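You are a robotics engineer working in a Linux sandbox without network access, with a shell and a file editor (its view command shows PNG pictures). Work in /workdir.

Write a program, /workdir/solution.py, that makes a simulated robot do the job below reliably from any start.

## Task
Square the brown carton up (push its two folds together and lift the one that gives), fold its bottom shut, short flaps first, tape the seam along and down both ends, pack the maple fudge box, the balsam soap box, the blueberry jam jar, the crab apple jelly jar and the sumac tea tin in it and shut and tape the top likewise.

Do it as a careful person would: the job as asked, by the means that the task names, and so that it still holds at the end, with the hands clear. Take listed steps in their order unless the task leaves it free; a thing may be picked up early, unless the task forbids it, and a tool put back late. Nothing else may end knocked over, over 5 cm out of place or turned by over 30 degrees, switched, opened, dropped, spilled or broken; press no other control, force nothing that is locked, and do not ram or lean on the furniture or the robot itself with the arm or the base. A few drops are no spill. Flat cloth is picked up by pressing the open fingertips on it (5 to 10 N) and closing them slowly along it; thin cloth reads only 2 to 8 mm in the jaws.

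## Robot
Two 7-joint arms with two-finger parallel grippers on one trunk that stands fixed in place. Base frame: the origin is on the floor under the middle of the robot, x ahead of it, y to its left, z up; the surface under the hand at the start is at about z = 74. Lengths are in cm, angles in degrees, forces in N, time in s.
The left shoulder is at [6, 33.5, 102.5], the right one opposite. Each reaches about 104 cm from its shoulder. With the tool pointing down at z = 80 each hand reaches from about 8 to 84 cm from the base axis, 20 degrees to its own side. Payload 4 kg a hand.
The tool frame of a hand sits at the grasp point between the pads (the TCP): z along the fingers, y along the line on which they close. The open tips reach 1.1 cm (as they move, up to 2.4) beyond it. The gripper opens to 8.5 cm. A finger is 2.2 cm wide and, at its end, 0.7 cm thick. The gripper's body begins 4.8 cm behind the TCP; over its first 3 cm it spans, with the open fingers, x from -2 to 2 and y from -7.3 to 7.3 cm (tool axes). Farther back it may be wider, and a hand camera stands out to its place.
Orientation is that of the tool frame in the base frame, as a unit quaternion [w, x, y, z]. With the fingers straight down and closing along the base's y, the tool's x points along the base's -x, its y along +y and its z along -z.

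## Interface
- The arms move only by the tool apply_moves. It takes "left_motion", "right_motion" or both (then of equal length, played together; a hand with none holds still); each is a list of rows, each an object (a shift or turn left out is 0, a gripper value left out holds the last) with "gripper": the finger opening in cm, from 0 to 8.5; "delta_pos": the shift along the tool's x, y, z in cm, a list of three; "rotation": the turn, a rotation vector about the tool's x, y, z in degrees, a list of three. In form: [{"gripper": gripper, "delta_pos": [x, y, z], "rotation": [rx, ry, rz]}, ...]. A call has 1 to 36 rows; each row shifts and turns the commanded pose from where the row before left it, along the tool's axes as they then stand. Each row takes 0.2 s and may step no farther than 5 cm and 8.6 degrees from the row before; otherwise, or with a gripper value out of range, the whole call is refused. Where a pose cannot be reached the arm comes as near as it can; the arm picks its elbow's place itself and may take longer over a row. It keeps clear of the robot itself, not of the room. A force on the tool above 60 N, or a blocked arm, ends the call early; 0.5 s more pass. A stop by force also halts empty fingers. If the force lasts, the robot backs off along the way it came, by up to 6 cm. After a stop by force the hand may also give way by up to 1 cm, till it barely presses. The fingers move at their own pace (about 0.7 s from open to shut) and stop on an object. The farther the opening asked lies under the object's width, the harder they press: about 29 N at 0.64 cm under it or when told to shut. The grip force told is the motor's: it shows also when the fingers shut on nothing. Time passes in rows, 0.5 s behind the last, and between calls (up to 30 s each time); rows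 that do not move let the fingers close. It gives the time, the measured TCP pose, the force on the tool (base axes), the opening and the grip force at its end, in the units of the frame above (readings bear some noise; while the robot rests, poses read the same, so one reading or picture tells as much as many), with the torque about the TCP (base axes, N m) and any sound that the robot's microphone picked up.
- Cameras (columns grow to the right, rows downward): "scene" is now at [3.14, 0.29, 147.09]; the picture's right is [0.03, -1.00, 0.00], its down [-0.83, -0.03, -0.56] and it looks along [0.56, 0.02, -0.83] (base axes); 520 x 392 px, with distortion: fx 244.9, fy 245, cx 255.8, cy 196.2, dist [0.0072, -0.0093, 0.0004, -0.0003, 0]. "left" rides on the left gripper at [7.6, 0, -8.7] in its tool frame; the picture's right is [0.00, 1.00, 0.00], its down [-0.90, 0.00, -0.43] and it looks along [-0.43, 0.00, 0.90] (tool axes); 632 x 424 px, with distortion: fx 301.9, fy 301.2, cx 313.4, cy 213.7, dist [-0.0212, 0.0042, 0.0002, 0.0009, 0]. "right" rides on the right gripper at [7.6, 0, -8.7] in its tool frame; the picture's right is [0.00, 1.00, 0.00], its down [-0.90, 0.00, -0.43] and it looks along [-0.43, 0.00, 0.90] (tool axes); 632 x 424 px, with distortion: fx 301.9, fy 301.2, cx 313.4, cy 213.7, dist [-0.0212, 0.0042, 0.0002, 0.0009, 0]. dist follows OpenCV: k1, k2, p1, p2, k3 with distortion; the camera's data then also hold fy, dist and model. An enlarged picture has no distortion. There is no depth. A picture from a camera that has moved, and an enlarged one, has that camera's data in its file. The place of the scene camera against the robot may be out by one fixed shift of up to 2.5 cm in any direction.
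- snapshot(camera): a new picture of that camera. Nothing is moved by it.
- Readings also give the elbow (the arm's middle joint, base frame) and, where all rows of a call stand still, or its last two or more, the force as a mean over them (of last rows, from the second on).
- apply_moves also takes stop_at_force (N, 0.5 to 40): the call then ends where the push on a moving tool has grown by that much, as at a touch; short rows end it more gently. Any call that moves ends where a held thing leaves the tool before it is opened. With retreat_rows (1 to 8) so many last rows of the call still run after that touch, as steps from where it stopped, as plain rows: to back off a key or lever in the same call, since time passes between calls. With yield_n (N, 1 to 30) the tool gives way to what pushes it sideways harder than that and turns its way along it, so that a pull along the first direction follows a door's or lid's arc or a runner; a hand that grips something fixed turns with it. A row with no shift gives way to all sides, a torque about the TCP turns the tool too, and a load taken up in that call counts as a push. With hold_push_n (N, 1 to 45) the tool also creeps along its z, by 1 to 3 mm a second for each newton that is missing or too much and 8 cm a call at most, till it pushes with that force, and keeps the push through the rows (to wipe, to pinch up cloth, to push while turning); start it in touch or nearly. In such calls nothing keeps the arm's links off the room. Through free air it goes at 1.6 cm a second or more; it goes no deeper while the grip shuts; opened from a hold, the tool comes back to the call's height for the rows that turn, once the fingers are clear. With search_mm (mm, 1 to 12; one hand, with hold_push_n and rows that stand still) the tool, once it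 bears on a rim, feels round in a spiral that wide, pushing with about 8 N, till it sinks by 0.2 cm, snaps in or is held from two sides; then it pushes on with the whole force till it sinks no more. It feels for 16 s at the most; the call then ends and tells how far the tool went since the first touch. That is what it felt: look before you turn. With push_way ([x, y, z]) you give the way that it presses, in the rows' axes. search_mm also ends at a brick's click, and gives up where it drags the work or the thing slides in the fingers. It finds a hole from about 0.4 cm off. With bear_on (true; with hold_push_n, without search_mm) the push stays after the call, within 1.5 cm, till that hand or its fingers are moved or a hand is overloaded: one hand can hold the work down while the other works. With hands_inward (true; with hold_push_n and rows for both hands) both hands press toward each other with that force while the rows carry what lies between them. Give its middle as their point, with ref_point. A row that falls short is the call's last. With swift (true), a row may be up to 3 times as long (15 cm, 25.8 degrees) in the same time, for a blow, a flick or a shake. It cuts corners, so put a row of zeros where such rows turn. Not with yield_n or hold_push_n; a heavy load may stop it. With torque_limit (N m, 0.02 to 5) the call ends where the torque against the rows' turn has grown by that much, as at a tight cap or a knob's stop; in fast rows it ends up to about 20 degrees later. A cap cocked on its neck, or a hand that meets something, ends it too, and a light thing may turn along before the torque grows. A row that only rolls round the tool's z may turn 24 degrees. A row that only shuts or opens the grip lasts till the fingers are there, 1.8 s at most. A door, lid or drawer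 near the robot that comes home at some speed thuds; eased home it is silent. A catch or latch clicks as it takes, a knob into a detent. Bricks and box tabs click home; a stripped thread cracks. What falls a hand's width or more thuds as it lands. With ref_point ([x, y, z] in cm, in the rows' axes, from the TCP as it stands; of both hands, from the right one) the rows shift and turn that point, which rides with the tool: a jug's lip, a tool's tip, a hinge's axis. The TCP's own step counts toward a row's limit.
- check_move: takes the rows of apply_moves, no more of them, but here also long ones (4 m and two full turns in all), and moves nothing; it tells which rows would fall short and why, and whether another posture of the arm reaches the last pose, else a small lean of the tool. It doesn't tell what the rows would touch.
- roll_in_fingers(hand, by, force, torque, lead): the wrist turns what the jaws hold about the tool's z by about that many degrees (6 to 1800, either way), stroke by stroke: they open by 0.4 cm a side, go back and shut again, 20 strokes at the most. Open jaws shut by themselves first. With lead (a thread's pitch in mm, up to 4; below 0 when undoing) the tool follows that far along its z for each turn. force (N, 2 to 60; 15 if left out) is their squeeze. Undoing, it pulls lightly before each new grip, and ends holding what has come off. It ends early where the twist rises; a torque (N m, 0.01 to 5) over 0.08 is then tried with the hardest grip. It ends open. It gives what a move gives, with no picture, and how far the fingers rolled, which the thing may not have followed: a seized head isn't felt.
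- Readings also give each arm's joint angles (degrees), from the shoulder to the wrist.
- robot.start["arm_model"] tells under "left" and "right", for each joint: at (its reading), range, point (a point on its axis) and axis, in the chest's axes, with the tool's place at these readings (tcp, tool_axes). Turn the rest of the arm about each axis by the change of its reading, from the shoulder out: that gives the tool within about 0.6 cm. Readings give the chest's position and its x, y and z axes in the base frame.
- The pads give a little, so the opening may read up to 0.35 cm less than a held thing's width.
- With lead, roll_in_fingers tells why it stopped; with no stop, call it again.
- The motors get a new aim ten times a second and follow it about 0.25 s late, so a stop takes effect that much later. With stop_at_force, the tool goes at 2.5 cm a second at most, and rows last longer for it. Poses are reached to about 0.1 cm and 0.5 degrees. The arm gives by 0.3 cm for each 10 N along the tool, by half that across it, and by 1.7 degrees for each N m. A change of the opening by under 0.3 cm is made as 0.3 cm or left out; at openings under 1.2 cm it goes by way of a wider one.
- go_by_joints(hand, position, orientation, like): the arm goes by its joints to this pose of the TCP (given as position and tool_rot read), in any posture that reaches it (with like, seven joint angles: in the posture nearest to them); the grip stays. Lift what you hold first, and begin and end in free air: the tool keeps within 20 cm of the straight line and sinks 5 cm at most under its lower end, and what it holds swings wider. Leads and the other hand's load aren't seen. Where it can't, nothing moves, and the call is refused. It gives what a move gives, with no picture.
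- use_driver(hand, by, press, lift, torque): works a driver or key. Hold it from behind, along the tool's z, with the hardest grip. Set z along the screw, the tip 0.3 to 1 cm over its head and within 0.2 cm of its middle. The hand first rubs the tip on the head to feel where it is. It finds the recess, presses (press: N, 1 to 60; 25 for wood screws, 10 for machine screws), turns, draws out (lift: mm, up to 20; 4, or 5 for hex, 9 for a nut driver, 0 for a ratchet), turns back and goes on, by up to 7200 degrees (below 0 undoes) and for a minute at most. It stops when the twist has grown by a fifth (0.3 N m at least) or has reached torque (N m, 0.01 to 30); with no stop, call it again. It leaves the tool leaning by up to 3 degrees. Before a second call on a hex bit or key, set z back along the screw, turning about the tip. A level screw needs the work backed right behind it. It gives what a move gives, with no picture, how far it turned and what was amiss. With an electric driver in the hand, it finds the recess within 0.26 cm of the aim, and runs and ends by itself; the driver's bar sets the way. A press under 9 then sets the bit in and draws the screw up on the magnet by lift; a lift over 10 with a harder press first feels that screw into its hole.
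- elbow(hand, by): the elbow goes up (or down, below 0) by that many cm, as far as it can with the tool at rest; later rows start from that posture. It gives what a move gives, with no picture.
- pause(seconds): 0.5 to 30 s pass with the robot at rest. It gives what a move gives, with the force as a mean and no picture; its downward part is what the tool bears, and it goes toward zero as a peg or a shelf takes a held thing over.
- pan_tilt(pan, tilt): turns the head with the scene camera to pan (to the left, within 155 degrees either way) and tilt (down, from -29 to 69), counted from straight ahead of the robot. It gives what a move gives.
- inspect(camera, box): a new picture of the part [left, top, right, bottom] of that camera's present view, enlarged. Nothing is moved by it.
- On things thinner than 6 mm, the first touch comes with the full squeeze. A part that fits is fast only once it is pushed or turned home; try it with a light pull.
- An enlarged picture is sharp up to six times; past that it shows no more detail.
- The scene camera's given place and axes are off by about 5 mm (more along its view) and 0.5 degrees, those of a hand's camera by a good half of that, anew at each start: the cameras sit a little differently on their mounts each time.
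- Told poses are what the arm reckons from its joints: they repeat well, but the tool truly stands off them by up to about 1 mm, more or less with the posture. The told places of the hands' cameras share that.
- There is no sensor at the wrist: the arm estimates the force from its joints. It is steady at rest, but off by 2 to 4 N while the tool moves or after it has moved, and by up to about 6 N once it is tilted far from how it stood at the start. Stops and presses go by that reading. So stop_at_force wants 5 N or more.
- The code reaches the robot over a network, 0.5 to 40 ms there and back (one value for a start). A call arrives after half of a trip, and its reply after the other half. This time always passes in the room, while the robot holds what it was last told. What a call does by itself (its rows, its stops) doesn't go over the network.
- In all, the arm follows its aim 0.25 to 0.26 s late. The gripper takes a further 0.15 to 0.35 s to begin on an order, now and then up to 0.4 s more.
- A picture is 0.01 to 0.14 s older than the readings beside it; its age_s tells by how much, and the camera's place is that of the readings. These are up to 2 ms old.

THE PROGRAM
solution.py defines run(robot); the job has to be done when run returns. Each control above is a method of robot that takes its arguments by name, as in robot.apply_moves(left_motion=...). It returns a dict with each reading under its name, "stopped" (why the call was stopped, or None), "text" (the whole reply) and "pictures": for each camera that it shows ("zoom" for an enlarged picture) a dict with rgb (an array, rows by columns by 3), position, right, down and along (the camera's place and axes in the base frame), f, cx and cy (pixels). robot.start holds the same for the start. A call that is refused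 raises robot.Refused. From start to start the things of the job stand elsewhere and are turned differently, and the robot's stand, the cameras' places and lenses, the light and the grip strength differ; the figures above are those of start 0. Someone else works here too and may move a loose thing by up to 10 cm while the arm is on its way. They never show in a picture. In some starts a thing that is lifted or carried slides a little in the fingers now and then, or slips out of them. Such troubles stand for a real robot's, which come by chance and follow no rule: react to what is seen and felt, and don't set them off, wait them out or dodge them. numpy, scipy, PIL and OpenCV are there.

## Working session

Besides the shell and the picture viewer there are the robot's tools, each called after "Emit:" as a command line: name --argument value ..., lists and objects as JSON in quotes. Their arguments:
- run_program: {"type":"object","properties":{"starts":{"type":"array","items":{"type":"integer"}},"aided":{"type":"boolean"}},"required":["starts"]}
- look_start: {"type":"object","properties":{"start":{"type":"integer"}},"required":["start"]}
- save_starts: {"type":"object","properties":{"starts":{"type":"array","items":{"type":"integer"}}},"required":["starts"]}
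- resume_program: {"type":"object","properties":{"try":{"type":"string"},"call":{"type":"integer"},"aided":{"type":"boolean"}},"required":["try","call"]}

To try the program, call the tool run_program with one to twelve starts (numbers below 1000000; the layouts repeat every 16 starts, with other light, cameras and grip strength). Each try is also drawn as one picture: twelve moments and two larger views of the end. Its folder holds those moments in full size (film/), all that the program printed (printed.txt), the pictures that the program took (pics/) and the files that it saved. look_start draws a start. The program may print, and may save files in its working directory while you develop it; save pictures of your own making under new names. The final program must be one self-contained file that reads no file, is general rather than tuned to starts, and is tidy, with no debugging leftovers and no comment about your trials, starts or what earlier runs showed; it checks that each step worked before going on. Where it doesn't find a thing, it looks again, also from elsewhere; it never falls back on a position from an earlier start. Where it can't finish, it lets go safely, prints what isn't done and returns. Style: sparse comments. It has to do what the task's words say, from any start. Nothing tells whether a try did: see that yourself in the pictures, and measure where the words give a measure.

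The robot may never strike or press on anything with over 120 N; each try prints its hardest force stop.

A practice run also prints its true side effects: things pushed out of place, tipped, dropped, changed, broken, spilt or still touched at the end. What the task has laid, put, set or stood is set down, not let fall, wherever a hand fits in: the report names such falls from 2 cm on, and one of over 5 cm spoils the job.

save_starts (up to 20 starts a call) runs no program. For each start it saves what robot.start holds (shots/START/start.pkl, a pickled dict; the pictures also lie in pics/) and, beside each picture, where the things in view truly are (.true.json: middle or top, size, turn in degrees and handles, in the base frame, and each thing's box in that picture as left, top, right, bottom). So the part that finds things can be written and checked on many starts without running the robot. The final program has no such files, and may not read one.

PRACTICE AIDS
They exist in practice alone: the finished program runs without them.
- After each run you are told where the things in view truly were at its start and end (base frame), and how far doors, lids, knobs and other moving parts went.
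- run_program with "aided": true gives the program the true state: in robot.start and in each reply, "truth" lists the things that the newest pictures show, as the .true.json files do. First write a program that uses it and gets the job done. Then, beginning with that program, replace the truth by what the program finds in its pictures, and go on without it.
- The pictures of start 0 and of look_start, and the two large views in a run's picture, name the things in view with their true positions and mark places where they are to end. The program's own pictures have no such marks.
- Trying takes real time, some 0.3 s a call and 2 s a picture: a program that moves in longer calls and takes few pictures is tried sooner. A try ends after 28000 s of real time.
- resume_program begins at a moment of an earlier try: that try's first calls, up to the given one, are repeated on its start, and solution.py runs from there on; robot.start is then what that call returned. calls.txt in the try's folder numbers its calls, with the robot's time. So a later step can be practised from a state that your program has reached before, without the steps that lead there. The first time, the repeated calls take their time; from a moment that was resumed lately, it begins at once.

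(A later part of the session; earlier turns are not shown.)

View /workdir/runs/057_start68/film.png

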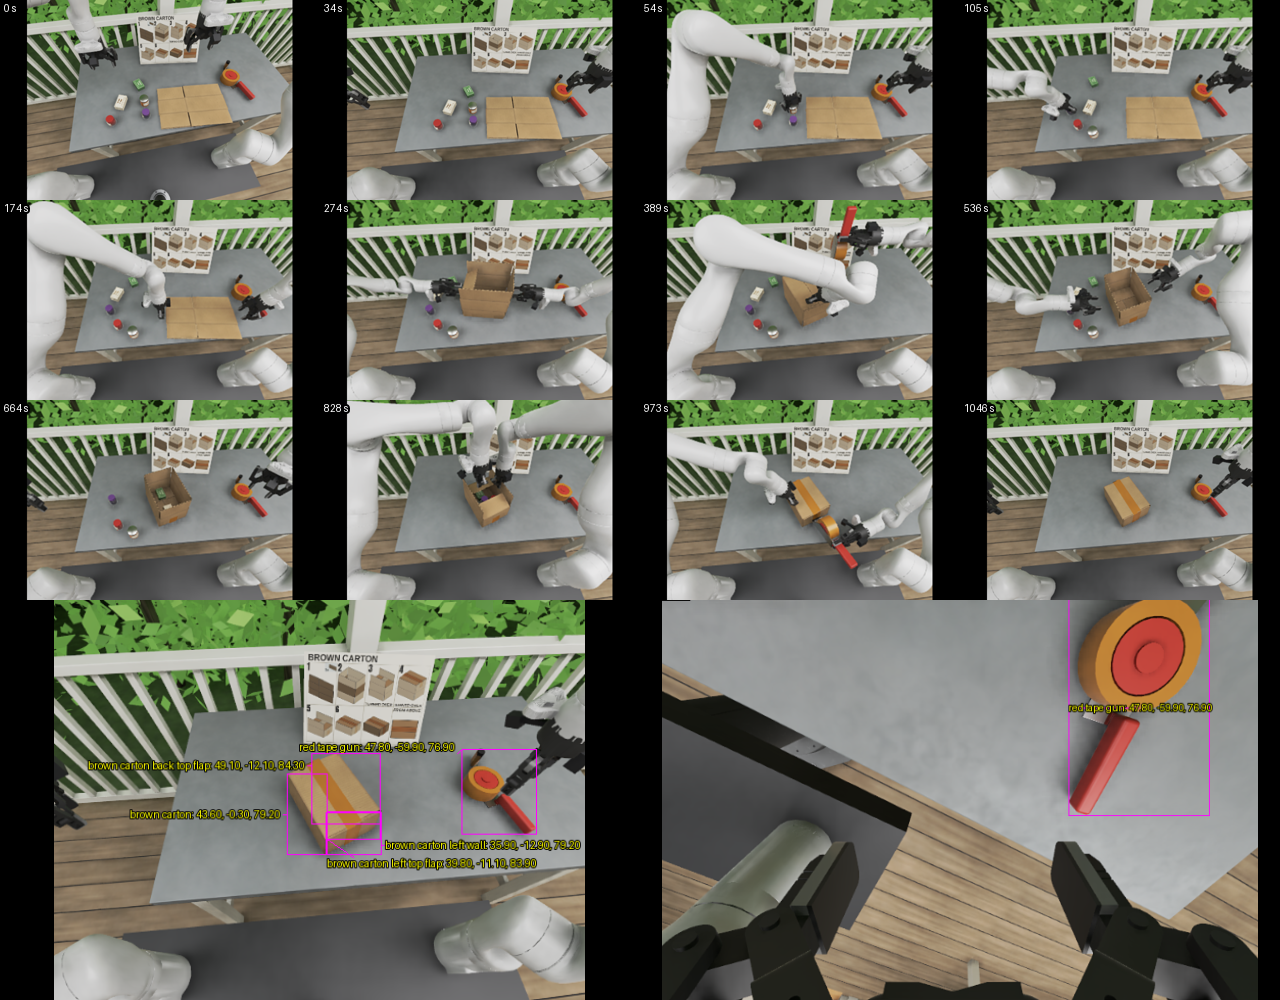

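Emit:
run_program --starts '[72,74,75,77,78,79,73,76]' --aided true

```text
start 72: the program ran to its end; ended at 888 s after 405 calls; force stops 0; side effects: none; picture: runs/058_start72/film.png
truly, at the start (base frame, cm): brown carton middle [34.2, -12.2, 74.2], turned -80.0 degrees; maple fudge box middle [51.1, 15.9, 75.7], turned -129.0 degrees; brown carton inside top [29.8, -13.0, 82.8], turned -80.0 degrees; balsam soap box middle [60.6, 2.6, 75.4], turned -82.0 degrees; blueberry jam jar middle [34.1, 8.7, 77.0], turned -43.0 degrees; crab apple jelly jar middle [24.6, 14.5, 77.0], turned 13.0 degrees; sumac tea tin middle [52.1, -1.5, 77.1], turned 65.0 degrees; brown carton back top flap middle [46.4, -27.3, 75.2], turned to 0.0 degrees (shut 90.0, open 0.0); brown carton back wall middle [37.2, -28.9, 75.2], turned to 178.0 degrees (shut 90.0, open 0.0); brown carton front top flap middle [43.4, -10.5, 74.2], turned to 0.0 degrees (shut 90.0, open 0.0); brown carton left top flap middle [42.4, -7.1, 74.9], turned to 0.0 degrees (shut 90.0, open 0.0); brown carton back bottom flap middle [27.9, -30.6, 75.2], turned to 0.0 degrees (shut 90.0, open 0.0); brown carton left wall middle [33.6, -8.7, 74.9], turned to 2.0 degrees (shut 90.0, open 0.0); carton leaflet middle [77.3, -35.6, 87.3], turned -96.0 degrees; brown carton front bottom flap middle [25.0, -13.8, 74.2], turned to 0.0 degrees (shut 90.0, open 0.0); brown carton left bottom flap middle [24.7, -10.3, 74.9], turned to 0.0 degrees (shut 90.0, open 0.0)
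truly, at the end (base frame, cm): brown carton middle [43.1, 0.3, 79.2], turned 23.0 degrees; maple fudge box middle [40.3, -10.1, 76.5], turned -158.0 degrees; balsam soap box middle [54.0, -4.7, 76.1], turned -158.0 degrees; blueberry jam jar middle [47.7, -7.1, 77.3], turned -50.0 degrees; crab apple jelly jar middle [48.1, -12.8, 77.3], turned -144.0 degrees; sumac tea tin middle [43.9, -3.1, 77.4], turned -93.0 degrees; red tape gun middle [37.3, -62.0, 76.9], turned 2.0 degrees; brown carton left top flap middle [39.5, -10.5, 83.9], turned to 90.0 degrees (shut 90.0, open 0.0); brown carton left wall middle [35.6, -12.3, 79.2], turned to 87.7 degrees (shut 90.0, open 0.0); brown carton back top flap middle [48.8, -11.4, 84.3], turned to 90.2 degrees (shut 90.0, open 0.0); brown carton back wall middle [50.5, -15.4, 79.2], turned to 92.3 degrees (shut 90.0, open 0.0)
truly, parts that move: brown carton back top flap turns from 90 (shut) to 0 (open) degrees: 0 at the start, -1 to 90.3 on the way, 90.2 at the end; brown carton back wall turns from 90 (shut) to 0 (open) degrees: 178 at the start, 86.8 to 178 on the way, 92.3 at the end; brown carton front top flap turns from 90 (shut) to 0 (open) degrees: 0 at the start, 0 to 90.3 on the way, 90.2 at the end; brown carton left top flap turns from 90 (shut) to 0 (open) degrees: 0 at the start, 0 to 130.2 on the way, 90 at the end; brown carton back bottom flap turns from 90 (shut) to 0 (open) degrees: 0 at the start, -0.2 to 90.3 on the way, 90 at the end; brown carton left wall turns from 90 (shut) to 0 (open) degrees: 2 at the start, 2 to 93.2 on the way, 87.7 at the end; brown carton front bottom flap turns from 90 (shut) to 0 (open) degrees: 0 at the start, -2.4 to 90.3 on the way, 90 at the end; brown carton left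 bottom flap turns from 90 (shut) to 0 (open) degrees: 0 at the start, 0 to 134.2 on the way, 89.7 at the end
done; calls 404 cpu 42

start 74: the program ran to its end; ended at 883 s after 408 calls; force stops 0; side effects: none; picture: runs/058_start74/film.png
truly, at the start (base frame, cm): brown carton middle [52.0, -19.5, 74.2], turned -90.0 degrees; maple fudge box middle [45.8, 15.6, 75.7], turned 120.0 degrees; brown carton inside top [47.5, -19.5, 82.8], turned -90.0 degrees; balsam soap box middle [62.2, 8.2, 75.4], turned -139.0 degrees; blueberry jam jar middle [40.0, -1.2, 77.0], turned -109.0 degrees; crab apple jelly jar middle [72.4, 4.5, 77.0], turned 136.0 degrees; sumac tea tin middle [52.9, -4.4, 77.1], turned -91.0 degrees; brown carton back wall middle [52.0, -36.5, 75.2], turned to 178.0 degrees (shut 90.0, open 0.0); brown carton back bottom flap middle [42.6, -36.5, 75.2], turned to 0.0 degrees (shut 90.0, open 0.0); brown carton back top flap middle [61.4, -36.5, 75.2], turned to 0.0 degrees (shut 90.0, open 0.0); brown carton front bottom flap middle [42.6, -19.5, 74.2], turned to 0.0 degrees (shut 90.0, open 0.0); brown carton left wall middle [52.0, -16.0, 74.9], turned to 2.0 degrees (shut 90.0, open 0.0); brown carton left bottom flap middle [43.0, -16.0, 74.9], turned to 0.0 degrees (shut 90.0, open 0.0); brown carton front top flap middle [61.4, -19.5, 74.2], turned to 0.0 degrees (shut 90.0, open 0.0); brown carton left top flap middle [61.0, -16.0, 74.9], turned to 0.0 degrees (shut 90.0, open 0.0); red tape gun middle [53.9, -62.8, 76.9], turned 5.0 degrees
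truly, at the end (base frame, cm): brown carton middle [45.4, -1.5, 79.2], turned 20.0 degrees; maple fudge box middle [41.9, -11.9, 76.5], turned -160.0 degrees; balsam soap box middle [55.7, -6.8, 76.1], turned -161.0 degrees; blueberry jam jar middle [49.4, -9.0, 77.3], turned -59.0 degrees; crab apple jelly jar middle [49.4, -14.7, 77.3], turned 126.0 degrees; sumac tea tin middle [46.0, -4.7, 77.4], turned -12.0 degrees; red tape gun middle [53.5, -62.9, 76.9], turned 5.0 degrees; brown carton left top flap middle [41.2, -12.0, 83.9], turned to 89.9 degrees (shut 90.0, open 0.0); brown carton left wall middle [37.2, -13.6, 79.2], turned to 87.7 degrees (shut 90.0, open 0.0); brown carton back top flap middle [50.4, -13.5, 84.3], turned to 90.2 degrees (shut 90.0, open 0.0); brown carton back wall middle [51.9, -17.6, 79.2], turned to 92.3 degrees (shut 90.0, open 0.0); brown carton left bottom flap middle [41.2, -12.0, 74.5], turned to 89.7 degrees (shut 90.0, open 0.0)
truly, parts that move: brown carton back wall turns from 90 (shut) to 0 (open) degrees: 178 at the start, 86.4 to 178 on the way, 92.3 at the end; brown carton back bottom flap turns from 90 (shut) to 0 (open) degrees: 0 at the start, -1.3 to 90.3 on the way, 90 at the end; brown carton back top flap turns from 90 (shut) to 0 (open) degrees: 0 at the start, -0.3 to 90.3 on the way, 90.2 at the end; brown carton front bottom flap turns from 90 (shut) to 0 (open) degrees: 0 at the start, -2 to 90.3 on the way, 90 at the end; brown carton left wall turns from 90 (shut) to 0 (open) degrees: 2 at the start, 2 to 93.6 on the way, 87.7 at the end; brown carton left bottom flap turns from 90 (shut) to 0 (open) degrees: 0 at the start, 0 to 135.6 on the way, 89.7 at the end; brown carton front top flap turns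 from 90 (shut) to 0 (open) degrees: 0 at the start, -0.7 to 90.3 on the way, 90.2 at the end; brown carton left top flap turns from 90 (shut) to 0 (open) degrees: 0 at the start, 0 to 130.3 on the way, 89.9 at the end
done; calls 407 cpu 41

start 75: the program ran to its end; ended at 874 s after 387 calls; force stops 0; side effects: none; picture: runs/058_start75/film.png
truly, at the start (base frame, cm): brown carton middle [45.2, -2.0, 74.2], turned -93.0 degrees; maple fudge box middle [44.0, 25.1, 75.7], turned -27.0 degrees; brown carton inside top [40.8, -1.8, 82.8], turned -93.0 degrees; balsam soap box middle [29.6, 29.2, 75.4], turned -100.0 degrees; blueberry jam jar middle [51.3, 36.3, 77.0], turned 178.0 degrees; crab apple jelly jar middle [38.2, 16.5, 77.0], turned -103.0 degrees; sumac tea tin middle [64.6, 20.3, 77.1], turned 143.0 degrees; brown carton left bottom flap middle [36.4, 1.9, 74.9], turned to 0.0 degrees (shut 90.0, open 0.0); brown carton front bottom flap middle [35.9, -1.6, 74.2], turned to 0.0 degrees (shut 90.0, open 0.0); brown carton left wall middle [45.4, 1.5, 74.9], turned to 2.0 degrees (shut 90.0, open 0.0); brown carton back bottom flap middle [35.1, -18.6, 75.2], turned to 0.0 degrees (shut 90.0, open 0.0); brown carton back wall middle [44.5, -19.0, 75.2], turned to 178.0 degrees (shut 90.0, open 0.0); brown carton left top flap middle [54.4, 1.1, 74.9], turned to 0.0 degrees (shut 90.0, open 0.0); brown carton front top flap middle [54.6, -2.5, 74.2], turned to 0.0 degrees (shut 90.0, open 0.0); brown carton back top flap middle [53.8, -19.4, 75.2], turned to 0.0 degrees (shut 90.0, open 0.0)
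truly, at the end (base frame, cm): brown carton middle [43.0, 0.4, 79.2], turned 22.0 degrees; maple fudge box middle [40.2, -10.2, 76.5], turned 22.0 degrees; balsam soap box middle [53.6, -4.7, 76.1], turned -158.0 degrees; blueberry jam jar middle [47.7, -7.1, 77.3], turned 170.0 degrees; crab apple jelly jar middle [47.8, -12.6, 77.3], turned 100.0 degrees; sumac tea tin middle [43.6, -2.8, 77.4], turned -135.0 degrees; red tape gun middle [47.1, -41.6, 76.9], turned 0.0 degrees; brown carton left top flap middle [39.3, -10.4, 83.9], turned to 90.0 degrees (shut 90.0, open 0.0); brown carton left wall middle [35.4, -12.2, 79.2], turned to 87.7 degrees (shut 90.0, open 0.0); brown carton back top flap middle [48.6, -11.4, 84.3], turned to 90.1 degrees (shut 90.0, open 0.0); brown carton back wall middle [50.3, -15.4, 79.2], turned to 92.3 degrees (shut 90.0, open 0.0)
truly, parts that move: brown carton left bottom flap turns from 90 (shut) to 0 (open) degrees: 0 at the start, 0 to 134.5 on the way, 89.7 at the end; brown carton front bottom flap turns from 90 (shut) to 0 (open) degrees: 0 at the start, -2.1 to 90.3 on the way, 90 at the end; brown carton left wall turns from 90 (shut) to 0 (open) degrees: 2 at the start, 2 to 93.1 on the way, 87.7 at the end; brown carton back bottom flap turns from 90 (shut) to 0 (open) degrees: 0 at the start, -0.5 to 90.3 on the way, 90 at the end; brown carton back wall turns from 90 (shut) to 0 (open) degrees: 178 at the start, 86.9 to 178 on the way, 92.3 at the end; brown carton left top flap turns from 90 (shut) to 0 (open) degrees: 0 at the start, 0 to 129.6 on the way, 90 at the end; brown carton front top flap turns from 90 (shut) to 0 (open) degrees: 0 at the start, 0 to 90.3 on the way, 90.2 at the end; brown carton back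 top flap turns from 90 (shut) to 0 (open) degrees: 0 at the start, -0.2 to 90.3 on the way, 90.1 at the end
done; calls 386 cpu 44

start 77: the program ran to its end; ended at 755 s after 344 calls; force stops 0; side effects: none; picture: runs/058_start77/film.png
truly, at the start (base frame, cm): brown carton middle [39.1, -18.4, 74.2], turned -90.0 degrees; maple fudge box middle [44.9, 15.0, 75.7], turned 25.0 degrees; brown carton inside top [34.6, -18.4, 82.8], turned -90.0 degrees; balsam soap box middle [46.8, 1.2, 75.4], turned -1.0 degrees; blueberry jam jar middle [30.6, 13.7, 77.0], turned -13.0 degrees; crab apple jelly jar middle [33.2, 23.3, 77.0], turned 47.0 degrees; sumac tea tin middle [37.5, 4.4, 77.1], turned 153.0 degrees; brown carton front top flap middle [48.5, -18.5, 74.2], turned to 0.0 degrees (shut 90.0, open 0.0); brown carton left top flap middle [48.1, -14.9, 74.9], turned to 0.0 degrees (shut 90.0, open 0.0); brown carton back top flap middle [48.4, -35.5, 75.2], turned to 0.0 degrees (shut 90.0, open 0.0); brown carton left wall middle [39.1, -14.9, 74.9], turned to 2.0 degrees (shut 90.0, open 0.0); brown carton back wall middle [39.0, -35.4, 75.2], turned to 178.0 degrees (shut 90.0, open 0.0); brown carton left bottom flap middle [30.1, -14.9, 74.9], turned to 0.0 degrees (shut 90.0, open 0.0); brown carton front bottom flap middle [29.7, -18.4, 74.2], turned to 0.0 degrees (shut 90.0, open 0.0); brown carton back bottom flap middle [29.7, -35.4, 75.2], turned to 0.0 degrees (shut 90.0, open 0.0); carton leaflet middle [78.6, -10.8, 87.3], turned -87.0 degrees
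truly, at the end (base frame, cm): brown carton middle [44.6, 0.1, 79.2], turned 16.0 degrees; maple fudge box middle [40.3, -10.0, 76.5], turned -165.0 degrees; brown carton inside top [46.9, -8.3, 74.8], turned 16.0 degrees; balsam soap box middle [54.6, -6.2, 76.1], turned -164.0 degrees; blueberry jam jar middle [48.3, -8.0, 77.4], turned -28.0 degrees; crab apple jelly jar middle [47.9, -13.7, 77.4], turned -118.0 degrees; sumac tea tin middle [47.5, 32.0, 76.5], turned 142.0 degrees; red tape gun middle [40.6, -61.6, 76.9], turned -20.0 degrees; brown carton back top flap middle [49.8, -16.4, 88.6], turned to 0.8 degrees (shut 90.0, open 0.0); brown carton left top flap middle [35.5, -11.5, 88.2], turned to 0.0 degrees (shut 90.0, open 0.0); brown carton back wall middle [49.8, -16.5, 79.2], turned to 92.3 degrees (shut 90.0, open 0.0); brown carton left wall middle [35.5, -11.5, 79.2], turned to 87.7 degrees (shut 90.0, open 0.0)
truly, parts that move: brown carton front top flap turns from 90 (shut) to 0 (open) degrees: 0 at the start, -0.9 to 1.3 on the way, 0.3 at the end; brown carton left top flap turns from 90 (shut) to 0 (open) degrees: 0 at the start, 0 to 0 on the way, 0 at the end; brown carton back top flap turns from 90 (shut) to 0 (open) degrees: 0 at the start, -0.3 to 0.8 on the way, 0.8 at the end; brown carton left wall turns from 90 (shut) to 0 (open) degrees: 2 at the start, 2 to 93.8 on the way, 87.7 at the end; brown carton back wall turns from 90 (shut) to 0 (open) degrees: 178 at the start, 86.2 to 178 on the way, 92.3 at the end; brown carton left bottom flap turns from 90 (shut) to 0 (open) degrees: 0 at the start, 0 to 133.3 on the way, 89.9 at the end; brown carton front bottom flap turns from 90 (shut) to 0 (open) degrees: 0 at the start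, -2.5 to 90.3 on the way, 90.2 at the end; brown carton back bottom flap turns from 90 (shut) to 0 (open) degrees: 0 at the start, -0.3 to 90.3 on the way, 90.1 at the end
Stopped in step 8 packing : the sumac tea tin is not packed line 1197 call 342

start 78: the program ran to its end; ended at 898 s after 393 calls; force stops 0; side effects: none; picture: runs/058_start78/film.png
truly, at the start (base frame, cm): brown carton middle [42.3, -2.1, 74.2], turned -94.0 degrees; maple fudge box middle [54.7, 30.8, 75.7], turned 92.0 degrees; brown carton inside top [37.8, -1.8, 82.8], turned -94.0 degrees; balsam soap box middle [52.7, 20.1, 75.4], turned -37.0 degrees; blueberry jam jar middle [20.7, 7.7, 77.0], turned -47.0 degrees; crab apple jelly jar middle [27.9, 32.1, 77.0], turned -4.0 degrees; sumac tea tin middle [43.9, 32.8, 77.1], turned -143.0 degrees; brown carton left bottom flap middle [33.6, 2.0, 74.9], turned to 0.0 degrees (shut 90.0, open 0.0); brown carton left wall middle [42.6, 1.4, 74.9], turned to 2.0 degrees (shut 90.0, open 0.0); brown carton front bottom flap middle [32.9, -1.4, 74.2], turned to 0.0 degrees (shut 90.0, open 0.0); brown carton back bottom flap middle [31.7, -18.4, 75.2], turned to 0.0 degrees (shut 90.0, open 0.0); brown carton back wall middle [41.0, -19.1, 75.2], turned to 178.0 degrees (shut 90.0, open 0.0); brown carton left top flap middle [51.5, 0.7, 74.9], turned to 0.0 degrees (shut 90.0, open 0.0); brown carton front top flap middle [51.6, -2.8, 74.2], turned to 0.0 degrees (shut 90.0, open 0.0); brown carton back top flap middle [50.4, -19.8, 75.2], turned to 0.0 degrees (shut 90.0, open 0.0)
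truly, at the end (base frame, cm): brown carton middle [38.7, 3.1, 79.2], turned 28.0 degrees; maple fudge box middle [36.8, -7.8, 76.5], turned 28.0 degrees; balsam soap box middle [49.9, -0.9, 76.1], turned -152.0 degrees; blueberry jam jar middle [44.0, -4.1, 77.3], turned -107.0 degrees; crab apple jelly jar middle [44.6, -9.6, 77.3], turned -156.0 degrees; sumac tea tin middle [39.7, -0.2, 77.4], turned -115.0 degrees; red tape gun middle [39.5, -49.9, 76.9], turned 12.0 degrees; brown carton left top flap middle [36.1, -8.0, 83.9], turned to 90.0 degrees (shut 90.0, open 0.0); brown carton left wall middle [32.4, -10.2, 79.2], turned to 87.7 degrees (shut 90.0, open 0.0); brown carton back wall middle [47.5, -11.9, 79.2], turned to 92.3 degrees (shut 90.0, open 0.0); brown carton back top flap middle [45.4, -8.1, 84.3], turned to 90.1 degrees (shut 90.0, open 0.0)
truly, parts that move: brown carton left bottom flap turns from 90 (shut) to 0 (open) degrees: 0 at the start, 0 to 135.3 on the way, 89.7 at the end; brown carton left wall turns from 90 (shut) to 0 (open) degrees: 2 at the start, 2 to 92.1 on the way, 87.7 at the end; brown carton front bottom flap turns from 90 (shut) to 0 (open) degrees: 0 at the start, -2.4 to 90.3 on the way, 90 at the end; brown carton back bottom flap turns from 90 (shut) to 0 (open) degrees: 0 at the start, -0.4 to 90.3 on the way, 90 at the end; brown carton back wall turns from 90 (shut) to 0 (open) degrees: 178 at the start, 87.9 to 178 on the way, 92.3 at the end; brown carton left top flap turns from 90 (shut) to 0 (open) degrees: 0 at the start, 0 to 130.7 on the way, 90 at the end; brown carton front top flap turns from 90 (shut) to 0 (open) degrees: 0 at the start, -0.8 to 90.3 on the way, 90.2 at the end; brown carton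 back top flap turns from 90 (shut) to 0 (open) degrees: 0 at the start, -0.2 to 90.3 on the way, 90.1 at the end
Once more: the carton slipped from the hands.
done; calls 392 cpu 44

start 79: the program ran to its end; ended at 793 s after 351 calls; force stops 0; side effects: none; picture: runs/058_start79/film.png
truly, at the start (base frame, cm): brown carton middle [47.8, -1.2, 74.2], turned -71.0 degrees; maple fudge box middle [52.3, 31.6, 75.7], turned 12.0 degrees; brown carton inside top [43.6, -2.6, 82.8], turned -71.0 degrees; balsam soap box middle [40.6, 25.9, 75.4], turned -176.0 degrees; blueberry jam jar middle [52.8, 18.3, 77.0], turned -142.0 degrees; crab apple jelly jar middle [35.6, 35.7, 77.0], turned 20.0 degrees; sumac tea tin middle [67.1, 14.2, 77.1], turned -160.0 degrees; brown carton left bottom flap middle [38.2, -0.8, 74.9], turned to 0.0 degrees (shut 90.0, open 0.0); brown carton front bottom flap middle [39.0, -4.2, 74.2], turned to 0.0 degrees (shut 90.0, open 0.0); brown carton left wall middle [46.7, 2.1, 74.9], turned to 2.0 degrees (shut 90.0, open 0.0); brown carton back bottom flap middle [44.5, -20.3, 75.2], turned to 0.0 degrees (shut 90.0, open 0.0); brown carton left top flap middle [55.2, 5.1, 74.9], turned to 0.0 degrees (shut 90.0, open 0.0); brown carton back wall middle [53.3, -17.2, 75.2], turned to 178.0 degrees (shut 90.0, open 0.0); brown carton front top flap middle [56.7, 1.9, 74.2], turned to 0.0 degrees (shut 90.0, open 0.0); brown carton back top flap middle [62.2, -14.2, 75.2], turned to 0.0 degrees (shut 90.0, open 0.0)
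truly, at the end (base frame, cm): brown carton middle [43.8, -0.1, 79.2], turned 21.0 degrees; maple fudge box middle [40.8, -10.4, 76.5], turned 21.0 degrees; brown carton inside top [46.9, -8.2, 74.8], turned 21.0 degrees; balsam soap box middle [54.4, -5.2, 76.1], turned 21.0 degrees; blueberry jam jar middle [48.2, -7.6, 77.4], turned -150.0 degrees; crab apple jelly jar middle [48.3, -13.1, 77.3], turned 12.0 degrees; sumac tea tin middle [44.4, -3.4, 77.4], turned -79.0 degrees; red tape gun middle [59.5, -46.7, 76.9], turned 24.0 degrees; brown carton left top flap middle [39.8, -10.8, 83.9], turned to 90.0 degrees (shut 90.0, open 0.0); brown carton left wall middle [35.9, -12.5, 79.2], turned to 87.7 degrees (shut 90.0, open 0.0); brown carton back top flap middle [49.1, -12.0, 84.3], turned to 90.2 degrees (shut 90.0, open 0.0); brown carton back wall middle [50.7, -16.0, 79.2], turned to 92.3 degrees (shut 90.0, open 0.0); brown carton left bottom flap middle [39.8, -10.8, 74.5], turned to 89.7 degrees (shut 90.0, open 0.0)
truly, parts that move: brown carton left bottom flap turns from 90 (shut) to 0 (open) degrees: 0 at the start, 0 to 135.1 on the way, 89.7 at the end; brown carton front bottom flap turns from 90 (shut) to 0 (open) degrees: 0 at the start, -3 to 90.3 on the way, 90 at the end; brown carton left wall turns from 90 (shut) to 0 (open) degrees: 2 at the start, 2 to 94.1 on the way, 87.7 at the end; brown carton back bottom flap turns from 90 (shut) to 0 (open) degrees: 0 at the start, -1.7 to 90.3 on the way, 90 at the end; brown carton left top flap turns from 90 (shut) to 0 (open) degrees: 0 at the start, 0 to 128.9 on the way, 90 at the end; brown carton back wall turns from 90 (shut) to 0 (open) degrees: 178 at the start, 85.9 to 178 on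 the way, 92.3 at the end; brown carton front top flap turns from 90 (shut) to 0 (open) degrees: 0 at the start, -0.6 to 90.3 on the way, 90.3 at the end; brown carton back top flap turns from 90 (shut) to 0 (open) degrees: 0 at the start, -0.3 to 90.3 on the way, 90.2 at the end
Stopped in step 10 taping the top : the tape gun is held up: stopped in row 9 (left hand): the held thing left the tool; the commanded pose is now the measured one line 1680 call 336

start 73: the program ran to its end; ended at 964 s after 436 calls; force stops 0; side effects: none; picture: runs/058_start73/film.png
truly, at the start (base frame, cm): brown carton middle [45.2, -6.0, 74.2], turned -97.0 degrees; maple fudge box middle [39.0, 21.6, 75.7], turned -175.0 degrees; brown carton inside top [40.7, -5.4, 82.8], turned -97.0 degrees; balsam soap box middle [46.8, 12.6, 75.4], turned -97.0 degrees; blueberry jam jar middle [25.6, 8.4, 77.0], turned 78.0 degrees; crab apple jelly jar middle [28.0, 23.1, 77.0], turned -141.0 degrees; sumac tea tin middle [58.6, 10.9, 77.1], turned -121.0 degrees; brown carton left wall middle [45.6, -2.5, 74.9], turned to 2.0 degrees (shut 90.0, open 0.0); brown carton left top flap middle [54.5, -3.5, 74.9], turned to 0.0 degrees (shut 90.0, open 0.0); brown carton left bottom flap middle [36.6, -1.4, 74.9], turned to 0.0 degrees (shut 90.0, open 0.0); brown carton front top flap middle [54.5, -7.1, 74.2], turned to 0.0 degrees (shut 90.0, open 0.0); brown carton back wall middle [43.2, -22.8, 75.2], turned to 178.0 degrees (shut 90.0, open 0.0); brown carton front bottom flap middle [35.8, -4.9, 74.2], turned to 0.0 degrees (shut 90.0, open 0.0); brown carton back top flap middle [52.5, -23.9, 75.2], turned to 0.0 degrees (shut 90.0, open 0.0); brown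 carton back bottom flap middle [33.9, -21.7, 75.2], turned to 0.0 degrees (shut 90.0, open 0.0); carton leaflet middle [71.6, -18.0, 87.3], turned -106.0 degrees
truly, at the end (base frame, cm): brown carton middle [38.3, 3.6, 79.2], turned 28.0 degrees; maple fudge box middle [36.5, -7.2, 76.5], turned -152.0 degrees; balsam soap box middle [49.5, -0.3, 76.1], turned -152.0 degrees; blueberry jam jar middle [43.6, -3.5, 77.3], turned 17.0 degrees; crab apple jelly jar middle [44.4, -9.0, 77.3], turned 68.0 degrees; sumac tea tin middle [39.2, 0.2, 77.4], turned 88.0 degrees; red tape gun middle [38.4, -41.9, 76.9], turned 8.0 degrees; brown carton left top flap middle [35.6, -7.5, 83.9], turned to 89.9 degrees (shut 90.0, open 0.0); brown carton left wall middle [31.9, -9.7, 79.2], turned to 87.7 degrees (shut 90.0, open 0.0); brown carton back wall middle [47.0, -11.4, 79.2], turned to 92.3 degrees (shut 90.0, open 0.0); brown carton back top flap middle [45.0, -7.6, 84.3], turned to 90.2 degrees (shut 90.0, open 0.0)
truly, parts that move: brown carton left wall turns from 90 (shut) to 0 (open) degrees: 2 at the start, 2 to 90.5 on the way, 87.7 at the end; brown carton left top flap turns from 90 (shut) to 0 (open) degrees: 0 at the start, 0 to 130.6 on the way, 89.9 at the end; brown carton left bottom flap turns from 90 (shut) to 0 (open) degrees: 0 at the start, 0 to 133.6 on the way, 89.7 at the end; brown carton front top flap turns from 90 (shut) to 0 (open) degrees: 0 at the start, 0 to 90.3 on the way, 90.2 at the end; brown carton back wall turns from 90 (shut) to 0 (open) degrees: 178 at the start, 89.5 to 178 on the way, 92.3 at the end; brown carton front bottom flap turns from 90 (shut) to 0 (open) degrees: 0 at the start, -3.4 to 90.3 on the way, 90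 at the end; brown carton back top flap turns from 90 (shut) to 0 (open) degrees: 0 at the start, -0.7 to 90.3 on the way, 90.2 at the end; brown carton back bottom flap turns from 90 (shut) to 0 (open) degrees: 0 at the start, 0 to 90.3 on the way, 90 at the end
done; calls 435 cpu 48

start 76: the program ran to its end; ended at 929 s after 411 calls; force stops 0; side effects: none; picture: runs/058_start76/film.png
truly, at the start (base frame, cm): brown carton middle [35.4, -4.3, 74.2], turned -92.0 degrees; maple fudge box middle [41.0, 22.5, 75.7], turned 74.0 degrees; brown carton inside top [30.9, -4.1, 82.8], turned -92.0 degrees; balsam soap box middle [54.6, 30.5, 75.4], turned 51.0 degrees; blueberry jam jar middle [39.1, 32.7, 77.0], turned -48.0 degrees; crab apple jelly jar middle [49.3, 11.5, 77.0], turned 147.0 degrees; sumac tea tin middle [31.1, 20.7, 77.1], turned 37.0 degrees; carton leaflet middle [72.2, -3.9, 87.3], turned -96.0 degrees; brown carton back top flap middle [44.2, -21.6, 75.2], turned to 0.0 degrees (shut 90.0, open 0.0); brown carton front top flap middle [44.8, -4.6, 74.2], turned to 0.0 degrees (shut 90.0, open 0.0); brown carton left top flap middle [44.5, -1.1, 74.9], turned to 0.0 degrees (shut 90.0, open 0.0); brown carton back wall middle [34.8, -21.3, 75.2], turned to 178.0 degrees (shut 90.0, open 0.0); brown carton left wall middle [35.5, -0.8, 74.9], turned to 2.0 degrees (shut 90.0, open 0.0); brown carton back bottom flap middle [25.4, -20.9, 75.2], turned to 0.0 degrees (shut 90.0, open 0.0); brown carton front bottom flap middle [26.0, -4.0, 74.2], turned to 0.0 degrees (shut 90.0, open 0.0); brown carton left bottom flap middle [26.5, -0.5, 74.9], turned to 0.0 degrees (shut 90.0, open 0.0)
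truly, at the end (base frame, cm): brown carton middle [36.4, 4.9, 79.2], turned 31.0 degrees; maple fudge box middle [34.8, -5.8, 76.5], turned 31.0 degrees; balsam soap box middle [47.5, 1.4, 76.1], turned 31.0 degrees; blueberry jam jar middle [42.1, -1.9, 77.4], turned -104.0 degrees; crab apple jelly jar middle [43.0, -7.6, 77.3], turned 88.0 degrees; sumac tea tin middle [37.6, 1.7, 77.4], turned 68.0 degrees; red tape gun middle [47.5, -44.6, 76.9], turned 5.0 degrees; brown carton left top flap middle [34.3, -6.3, 83.9], turned to 90.0 degrees (shut 90.0, open 0.0); brown carton left wall middle [30.6, -8.6, 79.2], turned to 87.7 degrees (shut 90.0, open 0.0); brown carton back wall middle [45.8, -9.7, 79.2], turned to 92.3 degrees (shut 90.0, open 0.0); brown carton back top flap middle [43.6, -5.9, 84.3], turned to 90.2 degrees (shut 90.0, open 0.0)
truly, parts that move: brown carton back top flap turns from 90 (shut) to 0 (open) degrees: 0 at the start, -0.1 to 90.3 on the way, 90.2 at the end; brown carton front top flap turns from 90 (shut) to 0 (open) degrees: 0 at the start, -0.3 to 90.3 on the way, 90.2 at the end; brown carton left top flap turns from 90 (shut) to 0 (open) degrees: 0 at the start, 0 to 130.6 on the way, 90 at the end; brown carton back wall turns from 90 (shut) to 0 (open) degrees: 178 at the start, 90.6 to 178 on the way, 92.3 at the end; brown carton left wall turns from 90 (shut) to 0 (open) degrees: 2 at the start, 2 to 89.4 on the way, 87.7 at the end; brown carton back bottom flap turns from 90 (shut) to 0 (open) degrees: 0 at the start, 0 to 90.3 on the way, 90 at the end; brown carton front bottom flap turns from 90 (shut) to 0 (open) degrees: 0 at the start, -2.7 to 90.3 on the way, 90 at the end; brown carton left bottom flap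 turns from 90 (shut) to 0 (open) degrees: 0 at the start, 0 to 134 on the way, 89.7 at the end
Once more: the tape gun slipped out.
done; calls 410 cpu 50
```

```bash
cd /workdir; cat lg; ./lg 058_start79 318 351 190
```

```text
#!/bin/bash
# lg RUN_START from to [width]
awk -v a=$2 -v b=$3 '{n=($1=="EYE")?$2:$1} n+0>=a && n+0<=b' runs/$1*/log.txt | sed 's/, /,/g; s/ appl / /; s/the commanded pose is now.*//; s/the held thing left the tool/LEFT/' | cut -c1-${4:-130}
EYE 318 gun_in_hand [ 0.31 -0.   -0.37  5.5 ] score 0.76
319 t726 lay_tape:1660 r[64.9,-1.3,96.4] F[0,0,-5] g2.2/23   
320 t727 feel_wall:1632 r[64.7,-1.4,96.6] F[-1,-3,-6] g2.2/23   
321 t727 feel_wall:1632 r[64.4,-1.5,96.5] F[0,-2,-5] g2.2/23   
322 t728 feel_wall:1632 r[64.1,-1.6,96.6] F[0,-2,-4] g2.2/23   
323 t729 feel_wall:1632 r[63.8,-1.7,96.5] F[0,-3,-6] g2.2/23   
324 t730 feel_wall:1632 r[63.6,-1.8,96.6] F[1,-3,-6] g2.2/22   
325 t730 feel_wall:1632 r[63.3,-1.9,96.5] F[3,-2,-6] g2.2/23   
326 t733 lay_tape:1664 r[62.8,-2.1,102.5] F[4,-1,-4] g2.4/23  rip,snap,rip,rip 
327 t736 lay_tape:1668 r[55.4,-5.0,103.6] F[3,-2,-2] g2.2/23  rip 
EYE 328 gun_in_hand [ 0.46  0.   -0.56  6.24] score 0.76
329 t739 lay_tape:1671 r[47.2,-8.1,104.0] F[0,-2,1] g2.2/22  rip 
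330 t741 lay_tape:1674 l[38.9,-11.4,87.4] F[-2,1,-3] g7.0/0 stopped in row 4 (left hand): LEFT; 
331 t742 lay_tape:1674 l[39.0,-11.6,90.1] F[-3,1,0] g7.0/0   
332 t746 lay_tape:1675 l[44.6,-0.9,87.2] F[-1,3,1] g5.0/0   
333 t747 lay_tape:1676 l[44.7,-0.9,86.8] F[-3,6,23] g5.1/6   
EYE 334 gun_in_hand [ 0.46 -0.   -0.51  6.27] score 0.76
335 t753 lay_tape:1679 r[28.6,-15.0,103.0] F[0,-4,-5] g2.2/22  rip,rip,rip,rip 
336 t756 lay_tape:1680 r[23.2,-17.2,100.6] F[-1,-3,-4] g2.2/22 stopped in row 9 (left hand): LEFT; 
338 t758 let_go:1725 r[23.2,-17.1,104.6] F[-1,-3,-3] g2.2/23   
339 t762 let_go:1726 r[54.7,-23.4,106.4] F[0,-2,-5] g2.2/23  snap 
EYE 340 gun_in_hand [ 0.53 -0.   -0.59  6.38] score 0.76
341 t765 put_gun_back:1622 r[47.7,-49.8,91.2] F[-1,-3,-4] g2.2/22   
EYE 342 gun_in_hand [ 0.59 -0.   -0.62  6.61] score 0.76
343 t770 put_gun_back:1624 r[56.2,-50.0,76.8] F[-1,0,-1] g2.2/22   
344 t772 let_go:1728 r[56.3,-50.1,76.8] F[1,-2,0] g5.0/0   
345 t773 back_off:359 l[44.4,0.0,89.1] F[-1,2,1] g6.0/0 stopped in row 3 (left hand): LEFT; 
346 t775 back_off:359 l[44.3,-0.1,98.7] F[0,3,1] g5.0/0   
347 t776 back_off:359 r[56.1,-50.1,88.8] F[-2,-3,0] g5.0/0   
348 t784 back_off:360 go_b l[41.8,28.9,92.3] F[-3,1,-1] g5.0/0   q[-21,31,-52,106,34,70,28] 
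349 t791 back_off:360 go_b l[34.1,45.0,103.0] F[-1,0,0] g5.0/0   q[-32,2,-9,108,0,70,-103] 
350 t793 back_off:360 r[33.9,-45.0,103.0] F[0,-1,0] g5.0/0   
```

```bash
cd /workdir && grep -n "sumac" runs/058_start77/log.txt | cut -c1-140; ./lg 058_start77 270 344 170
```

```text
26:EYE 25 good sumac [37.7, 4.5] 0 err [0.15, 0.14, -0.0] 0.0 score 0.82
42:EYE 41 good sumac [37.5, 4.5] 0 err [0.01, 0.12, -0.0] 0.0 score 0.77
67:EYE 62 good sumac [44.3, 26.3] 0 err [0.23, 0.08, -0.0] 0.0 score 0.85
304:EYE 307 good sumac [44.0, 26.2] 0 err [-0.15, 0.0, -0.0] 0.0 score 0.80
311:EYE 314 in_carton sumac None score 0.10
313:EYE 316 good sumac [47.3, 32.2] 0 err [-0.22, 0.16, -0.0] 0.0 score 0.61
316:EYE 320 good sumac None score 0.37
319:EYE 323 good sumac [47.3, 32.2] 0 err [-0.22, 0.16, -0.0] 0.0 score 0.60
322:EYE 327 good sumac None score 0.31
324:EYE 329 good sumac [47.3, 32.1] 0 err [-0.22, 0.15, -0.0] 0.0 score 0.61
327:EYE 333 good sumac None score 0.38
330:EYE 336 good sumac [47.3, 32.2] 0 err [-0.22, 0.16, -0.0] 0.0 score 0.61
333:EYE 340 good sumac None score 0.33
335:EYE 342 good sumac [47.3, 32.2] 0 err [-0.18, 0.16, -0.0] 0.0 score 0.61
336:STOP the sumac tea tin is not packed
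270 t593 put_in:1186 go_b l[34.0,45.0,103.1] F[1,0,-2] g8.5/0   q[-81,50,-114,107,44,96,130] 
EYE 272 carton [47.4,-8.1] 15 err [0.23,0.03,-0.0] -0.7 score 0.67
273 t596 pick:1110 l[30.5,13.8,94.4] F[1,3,-3] g8.5/0   
EYE 274 good blueb [30.5,13.8] 0 err [-0.11,0.12,-0.0] 0.0 score 0.94
275 t598 pick:1120 l[30.4,13.8,85.4] F[2,0,-2] g6.8/0   
276 t601 pick:1121 l[30.4,13.8,77.4] F[0,3,-2] g6.8/0   
277 t603 pick:1122 l[30.4,13.8,77.5] F[0,2,-2] g4.8/18   
278 t607 place:1133 l[46.3,-8.4,100.1] F[1,2,-5] g4.8/19   
279 t617 feel_down:345 l[48.1,-8.0,77.8] F[0,1,-2] g4.8/19 stopped in row 20 (left hand): the force on the tool changed by as much as was asked; the commanded pose now li
280 t618 place:1137 l[48.1,-8.0,77.8] F[0,1,-2] g5.8/0   
281 t622 place:1138 l[46.5,-8.4,100.0] F[1,1,-3] g5.8/0   
282 t623 put_in:1181 l[46.5,-8.4,100.0] F[2,1,-3] g8.5/0   
EYE 283 in_carton blueb [48.2,-8.0] 15 err [-0.12,0.06,0.5] 0.0 score 0.94
284 t626 put_in:1186 l[33.9,45.1,103.0] F[-1,0,-2] g8.5/0   
EYE 286 carton [47.4,-8.1] 15 err [0.22,0.01,-0.0] -0.7 score 0.67
287 t633 pick:1110 go_b l[45.1,6.1,106.3] F[0,0,-1] g8.5/0   q[-46,32,-73,110,-28,37,47] 
288 t638 pick:1110 go_b l[60.2,9.6,99.6] F[0,0,-2] g8.5/0   q[-4,23,-36,113,-93,-14,-46] 
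289 t644 pick:1110 go_b l[33.5,23.4,94.3] F[2,2,-2] g8.5/0   q[33,15,-6,115,-160,-66,-140] 
EYE 290 good crab  [33.1,23.2] 0 err [-0.11,-0.08,-0.0] 0.0 score 0.86
291 t645 pick:1120 l[33.1,23.2,85.4] F[0,2,-2] g6.8/0   
292 t648 pick:1121 l[33.0,23.2,77.4] F[0,2,-2] g6.8/0   
293 t650 pick:1122 l[33.0,23.2,77.4] F[0,1,-2] g4.8/19   
294 t657 place:1133 l[47.3,-11.6,100.2] F[1,0,-4] g4.8/19   
295 t667 feel_down:345 l[47.9,-13.6,77.8] F[0,2,-1] g4.8/18 stopped in row 20 (left hand): the force on the tool changed by as much as was asked; the commanded pose now l
296 t668 place:1137 l[47.9,-13.6,77.8] F[0,2,-1] g5.8/0   
297 t671 place:1138 l[47.3,-11.6,100.2] F[2,1,-2] g5.8/0   
298 t672 put_in:1181 l[47.3,-11.6,100.1] F[2,0,-2] g8.5/0   
EYE 299 in_carton crab  [48.0,-13.8] 15 err [0.05,-0.07,0.5] 0.0 score 1.02
300 t676 put_in:1186 go_b l[79.5,6.1,121.5] F[-1,1,-5] g8.5/0   q[10,31,-30,73,-101,-32,-24] 
301 t679 put_in:1186 go_b l[72.0,17.7,120.7] F[0,1,-2] g8.5/0   q[-9,16,-17,91,-52,20,-60] 
302 t682 put_in:1186 go_b l[34.0,45.0,102.9] F[2,1,-1] g8.5/0   q[-21,1,2,109,0,70,-96] 
EYE 304 carton [47.4,-8.1] 15 err [0.22,0.02,-0.0] -0.7 score 0.67
305 t688 pick:1110 go_b l[34.5,39.2,95.4] F[0,4,-2] g8.5/0   q[-23,24,-42,110,32,80,-29] 
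306 t692 pick:1110 go_b l[44.3,26.3,94.3] F[0,2,-3] g8.5/0   q[-23,45,-83,111,62,88,40] 
EYE 307 good sumac [44.0,26.2] 0 err [-0.15,0.0,-0.0] 0.0 score 0.80
308 t694 pick:1120 l[44.0,26.2,85.5] F[0,3,-3] g7.1/0   
309 t697 pick:1121 l[44.0,26.2,77.5] F[0,2,-1] g7.1/0   
310 t699 pick:1122 l[44.0,26.2,77.5] F[0,1,-1] g5.0/18   
311 t700 place:1133 l[44.0,26.2,90.1] F[0,0,-4] g4.6/0 stopped in row 5 (left hand): LEFT; 
312 t703 put_in:1180 l[45.5,-5.1,100.1] F[-2,3,-5] g4.6/0   
313 t704 put_in:1181 l[45.6,-5.1,100.2] F[2,0,-3] g8.5/0   
EYE 314 in_carton sumac None score 0.10
315 t708 put_in:1186 l[34.1,44.9,102.9] F[1,1,-4] g8.5/0   
EYE 316 good sumac [47.3,32.2] 0 err [-0.22,0.16,-0.0] 0.0 score 0.61
EYE 318 carton [47.4,-8.1] 15 err [0.22,0.02,-0.0] -0.7 score 0.67
319 t712 pick:1110 l[47.3,32.2,94.4] F[2,2,-2] g8.5/0   
EYE 320 good sumac None score 0.37
321 t714 put_in:1186 go_b l[40.5,41.4,98.6] F[1,1,-4] g8.5/0   q[-61,43,-96,108,52,88,79] 
322 t716 put_in:1186 go_b l[34.0,45.0,103.0] F[0,2,-4] g8.5/0   q[-88,38,-105,107,36,85,110] 
EYE 323 good sumac [47.3,32.2] 0 err [-0.22,0.16,-0.0] 0.0 score 0.60
EYE 325 carton [47.4,-8.1] 15 err [0.23,0.03,-0.0] -0.7 score 0.67
326 t720 pick:1110 l[47.3,32.1,94.5] F[1,2,-2] g8.5/0   
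EYE 327 good sumac None score 0.31
328 t722 put_in:1186 l[34.0,44.9,103.0] F[1,0,-3] g8.5/0   
EYE 329 good sumac [47.3,32.1] 0 err [-0.22,0.15,-0.0] 0.0 score 0.61
EYE 331 carton [47.4,-8.1] 15 err [0.23,0.03,-0.0] -0.8 score 0.67
332 t726 pick:1110 l[47.3,32.2,94.5] F[0,1,-2] g8.5/0   
EYE 333 good sumac None score 0.38
334 t734 put_in:1186 go_b l[36.7,42.1,93.5] F[2,3,-2] g8.5/0   q[-61,28,-69,113,32,66,9] 
335 t742 put_in:1186 go_b l[34.0,45.0,103.0] F[1,2,-3] g8.5/0   q[-58,3,-36,108,2,70,-135] 
EYE 336 good sumac [47.3,32.2] 0 err [-0.22,0.16,-0.0] 0.0 score 0.61
EYE 338 carton [47.4,-8.1] 15 err [0.21,0.02,-0.0] -0.8 score 0.67
339 t753 pick:1110 go_b l[47.3,32.2,94.4] F[1,2,-3] g8.5/0   q[-24,41,-67,99,54,86,32] 
EYE 340 good sumac None score 0.33
341 t755 put_in:1186 l[33.9,44.9,103.0] F[0,3,-3] g8.5/0   
EYE 342 good sumac [47.3,32.2] 0 err [-0.18,0.16,-0.0] 0.0 score 0.61
```

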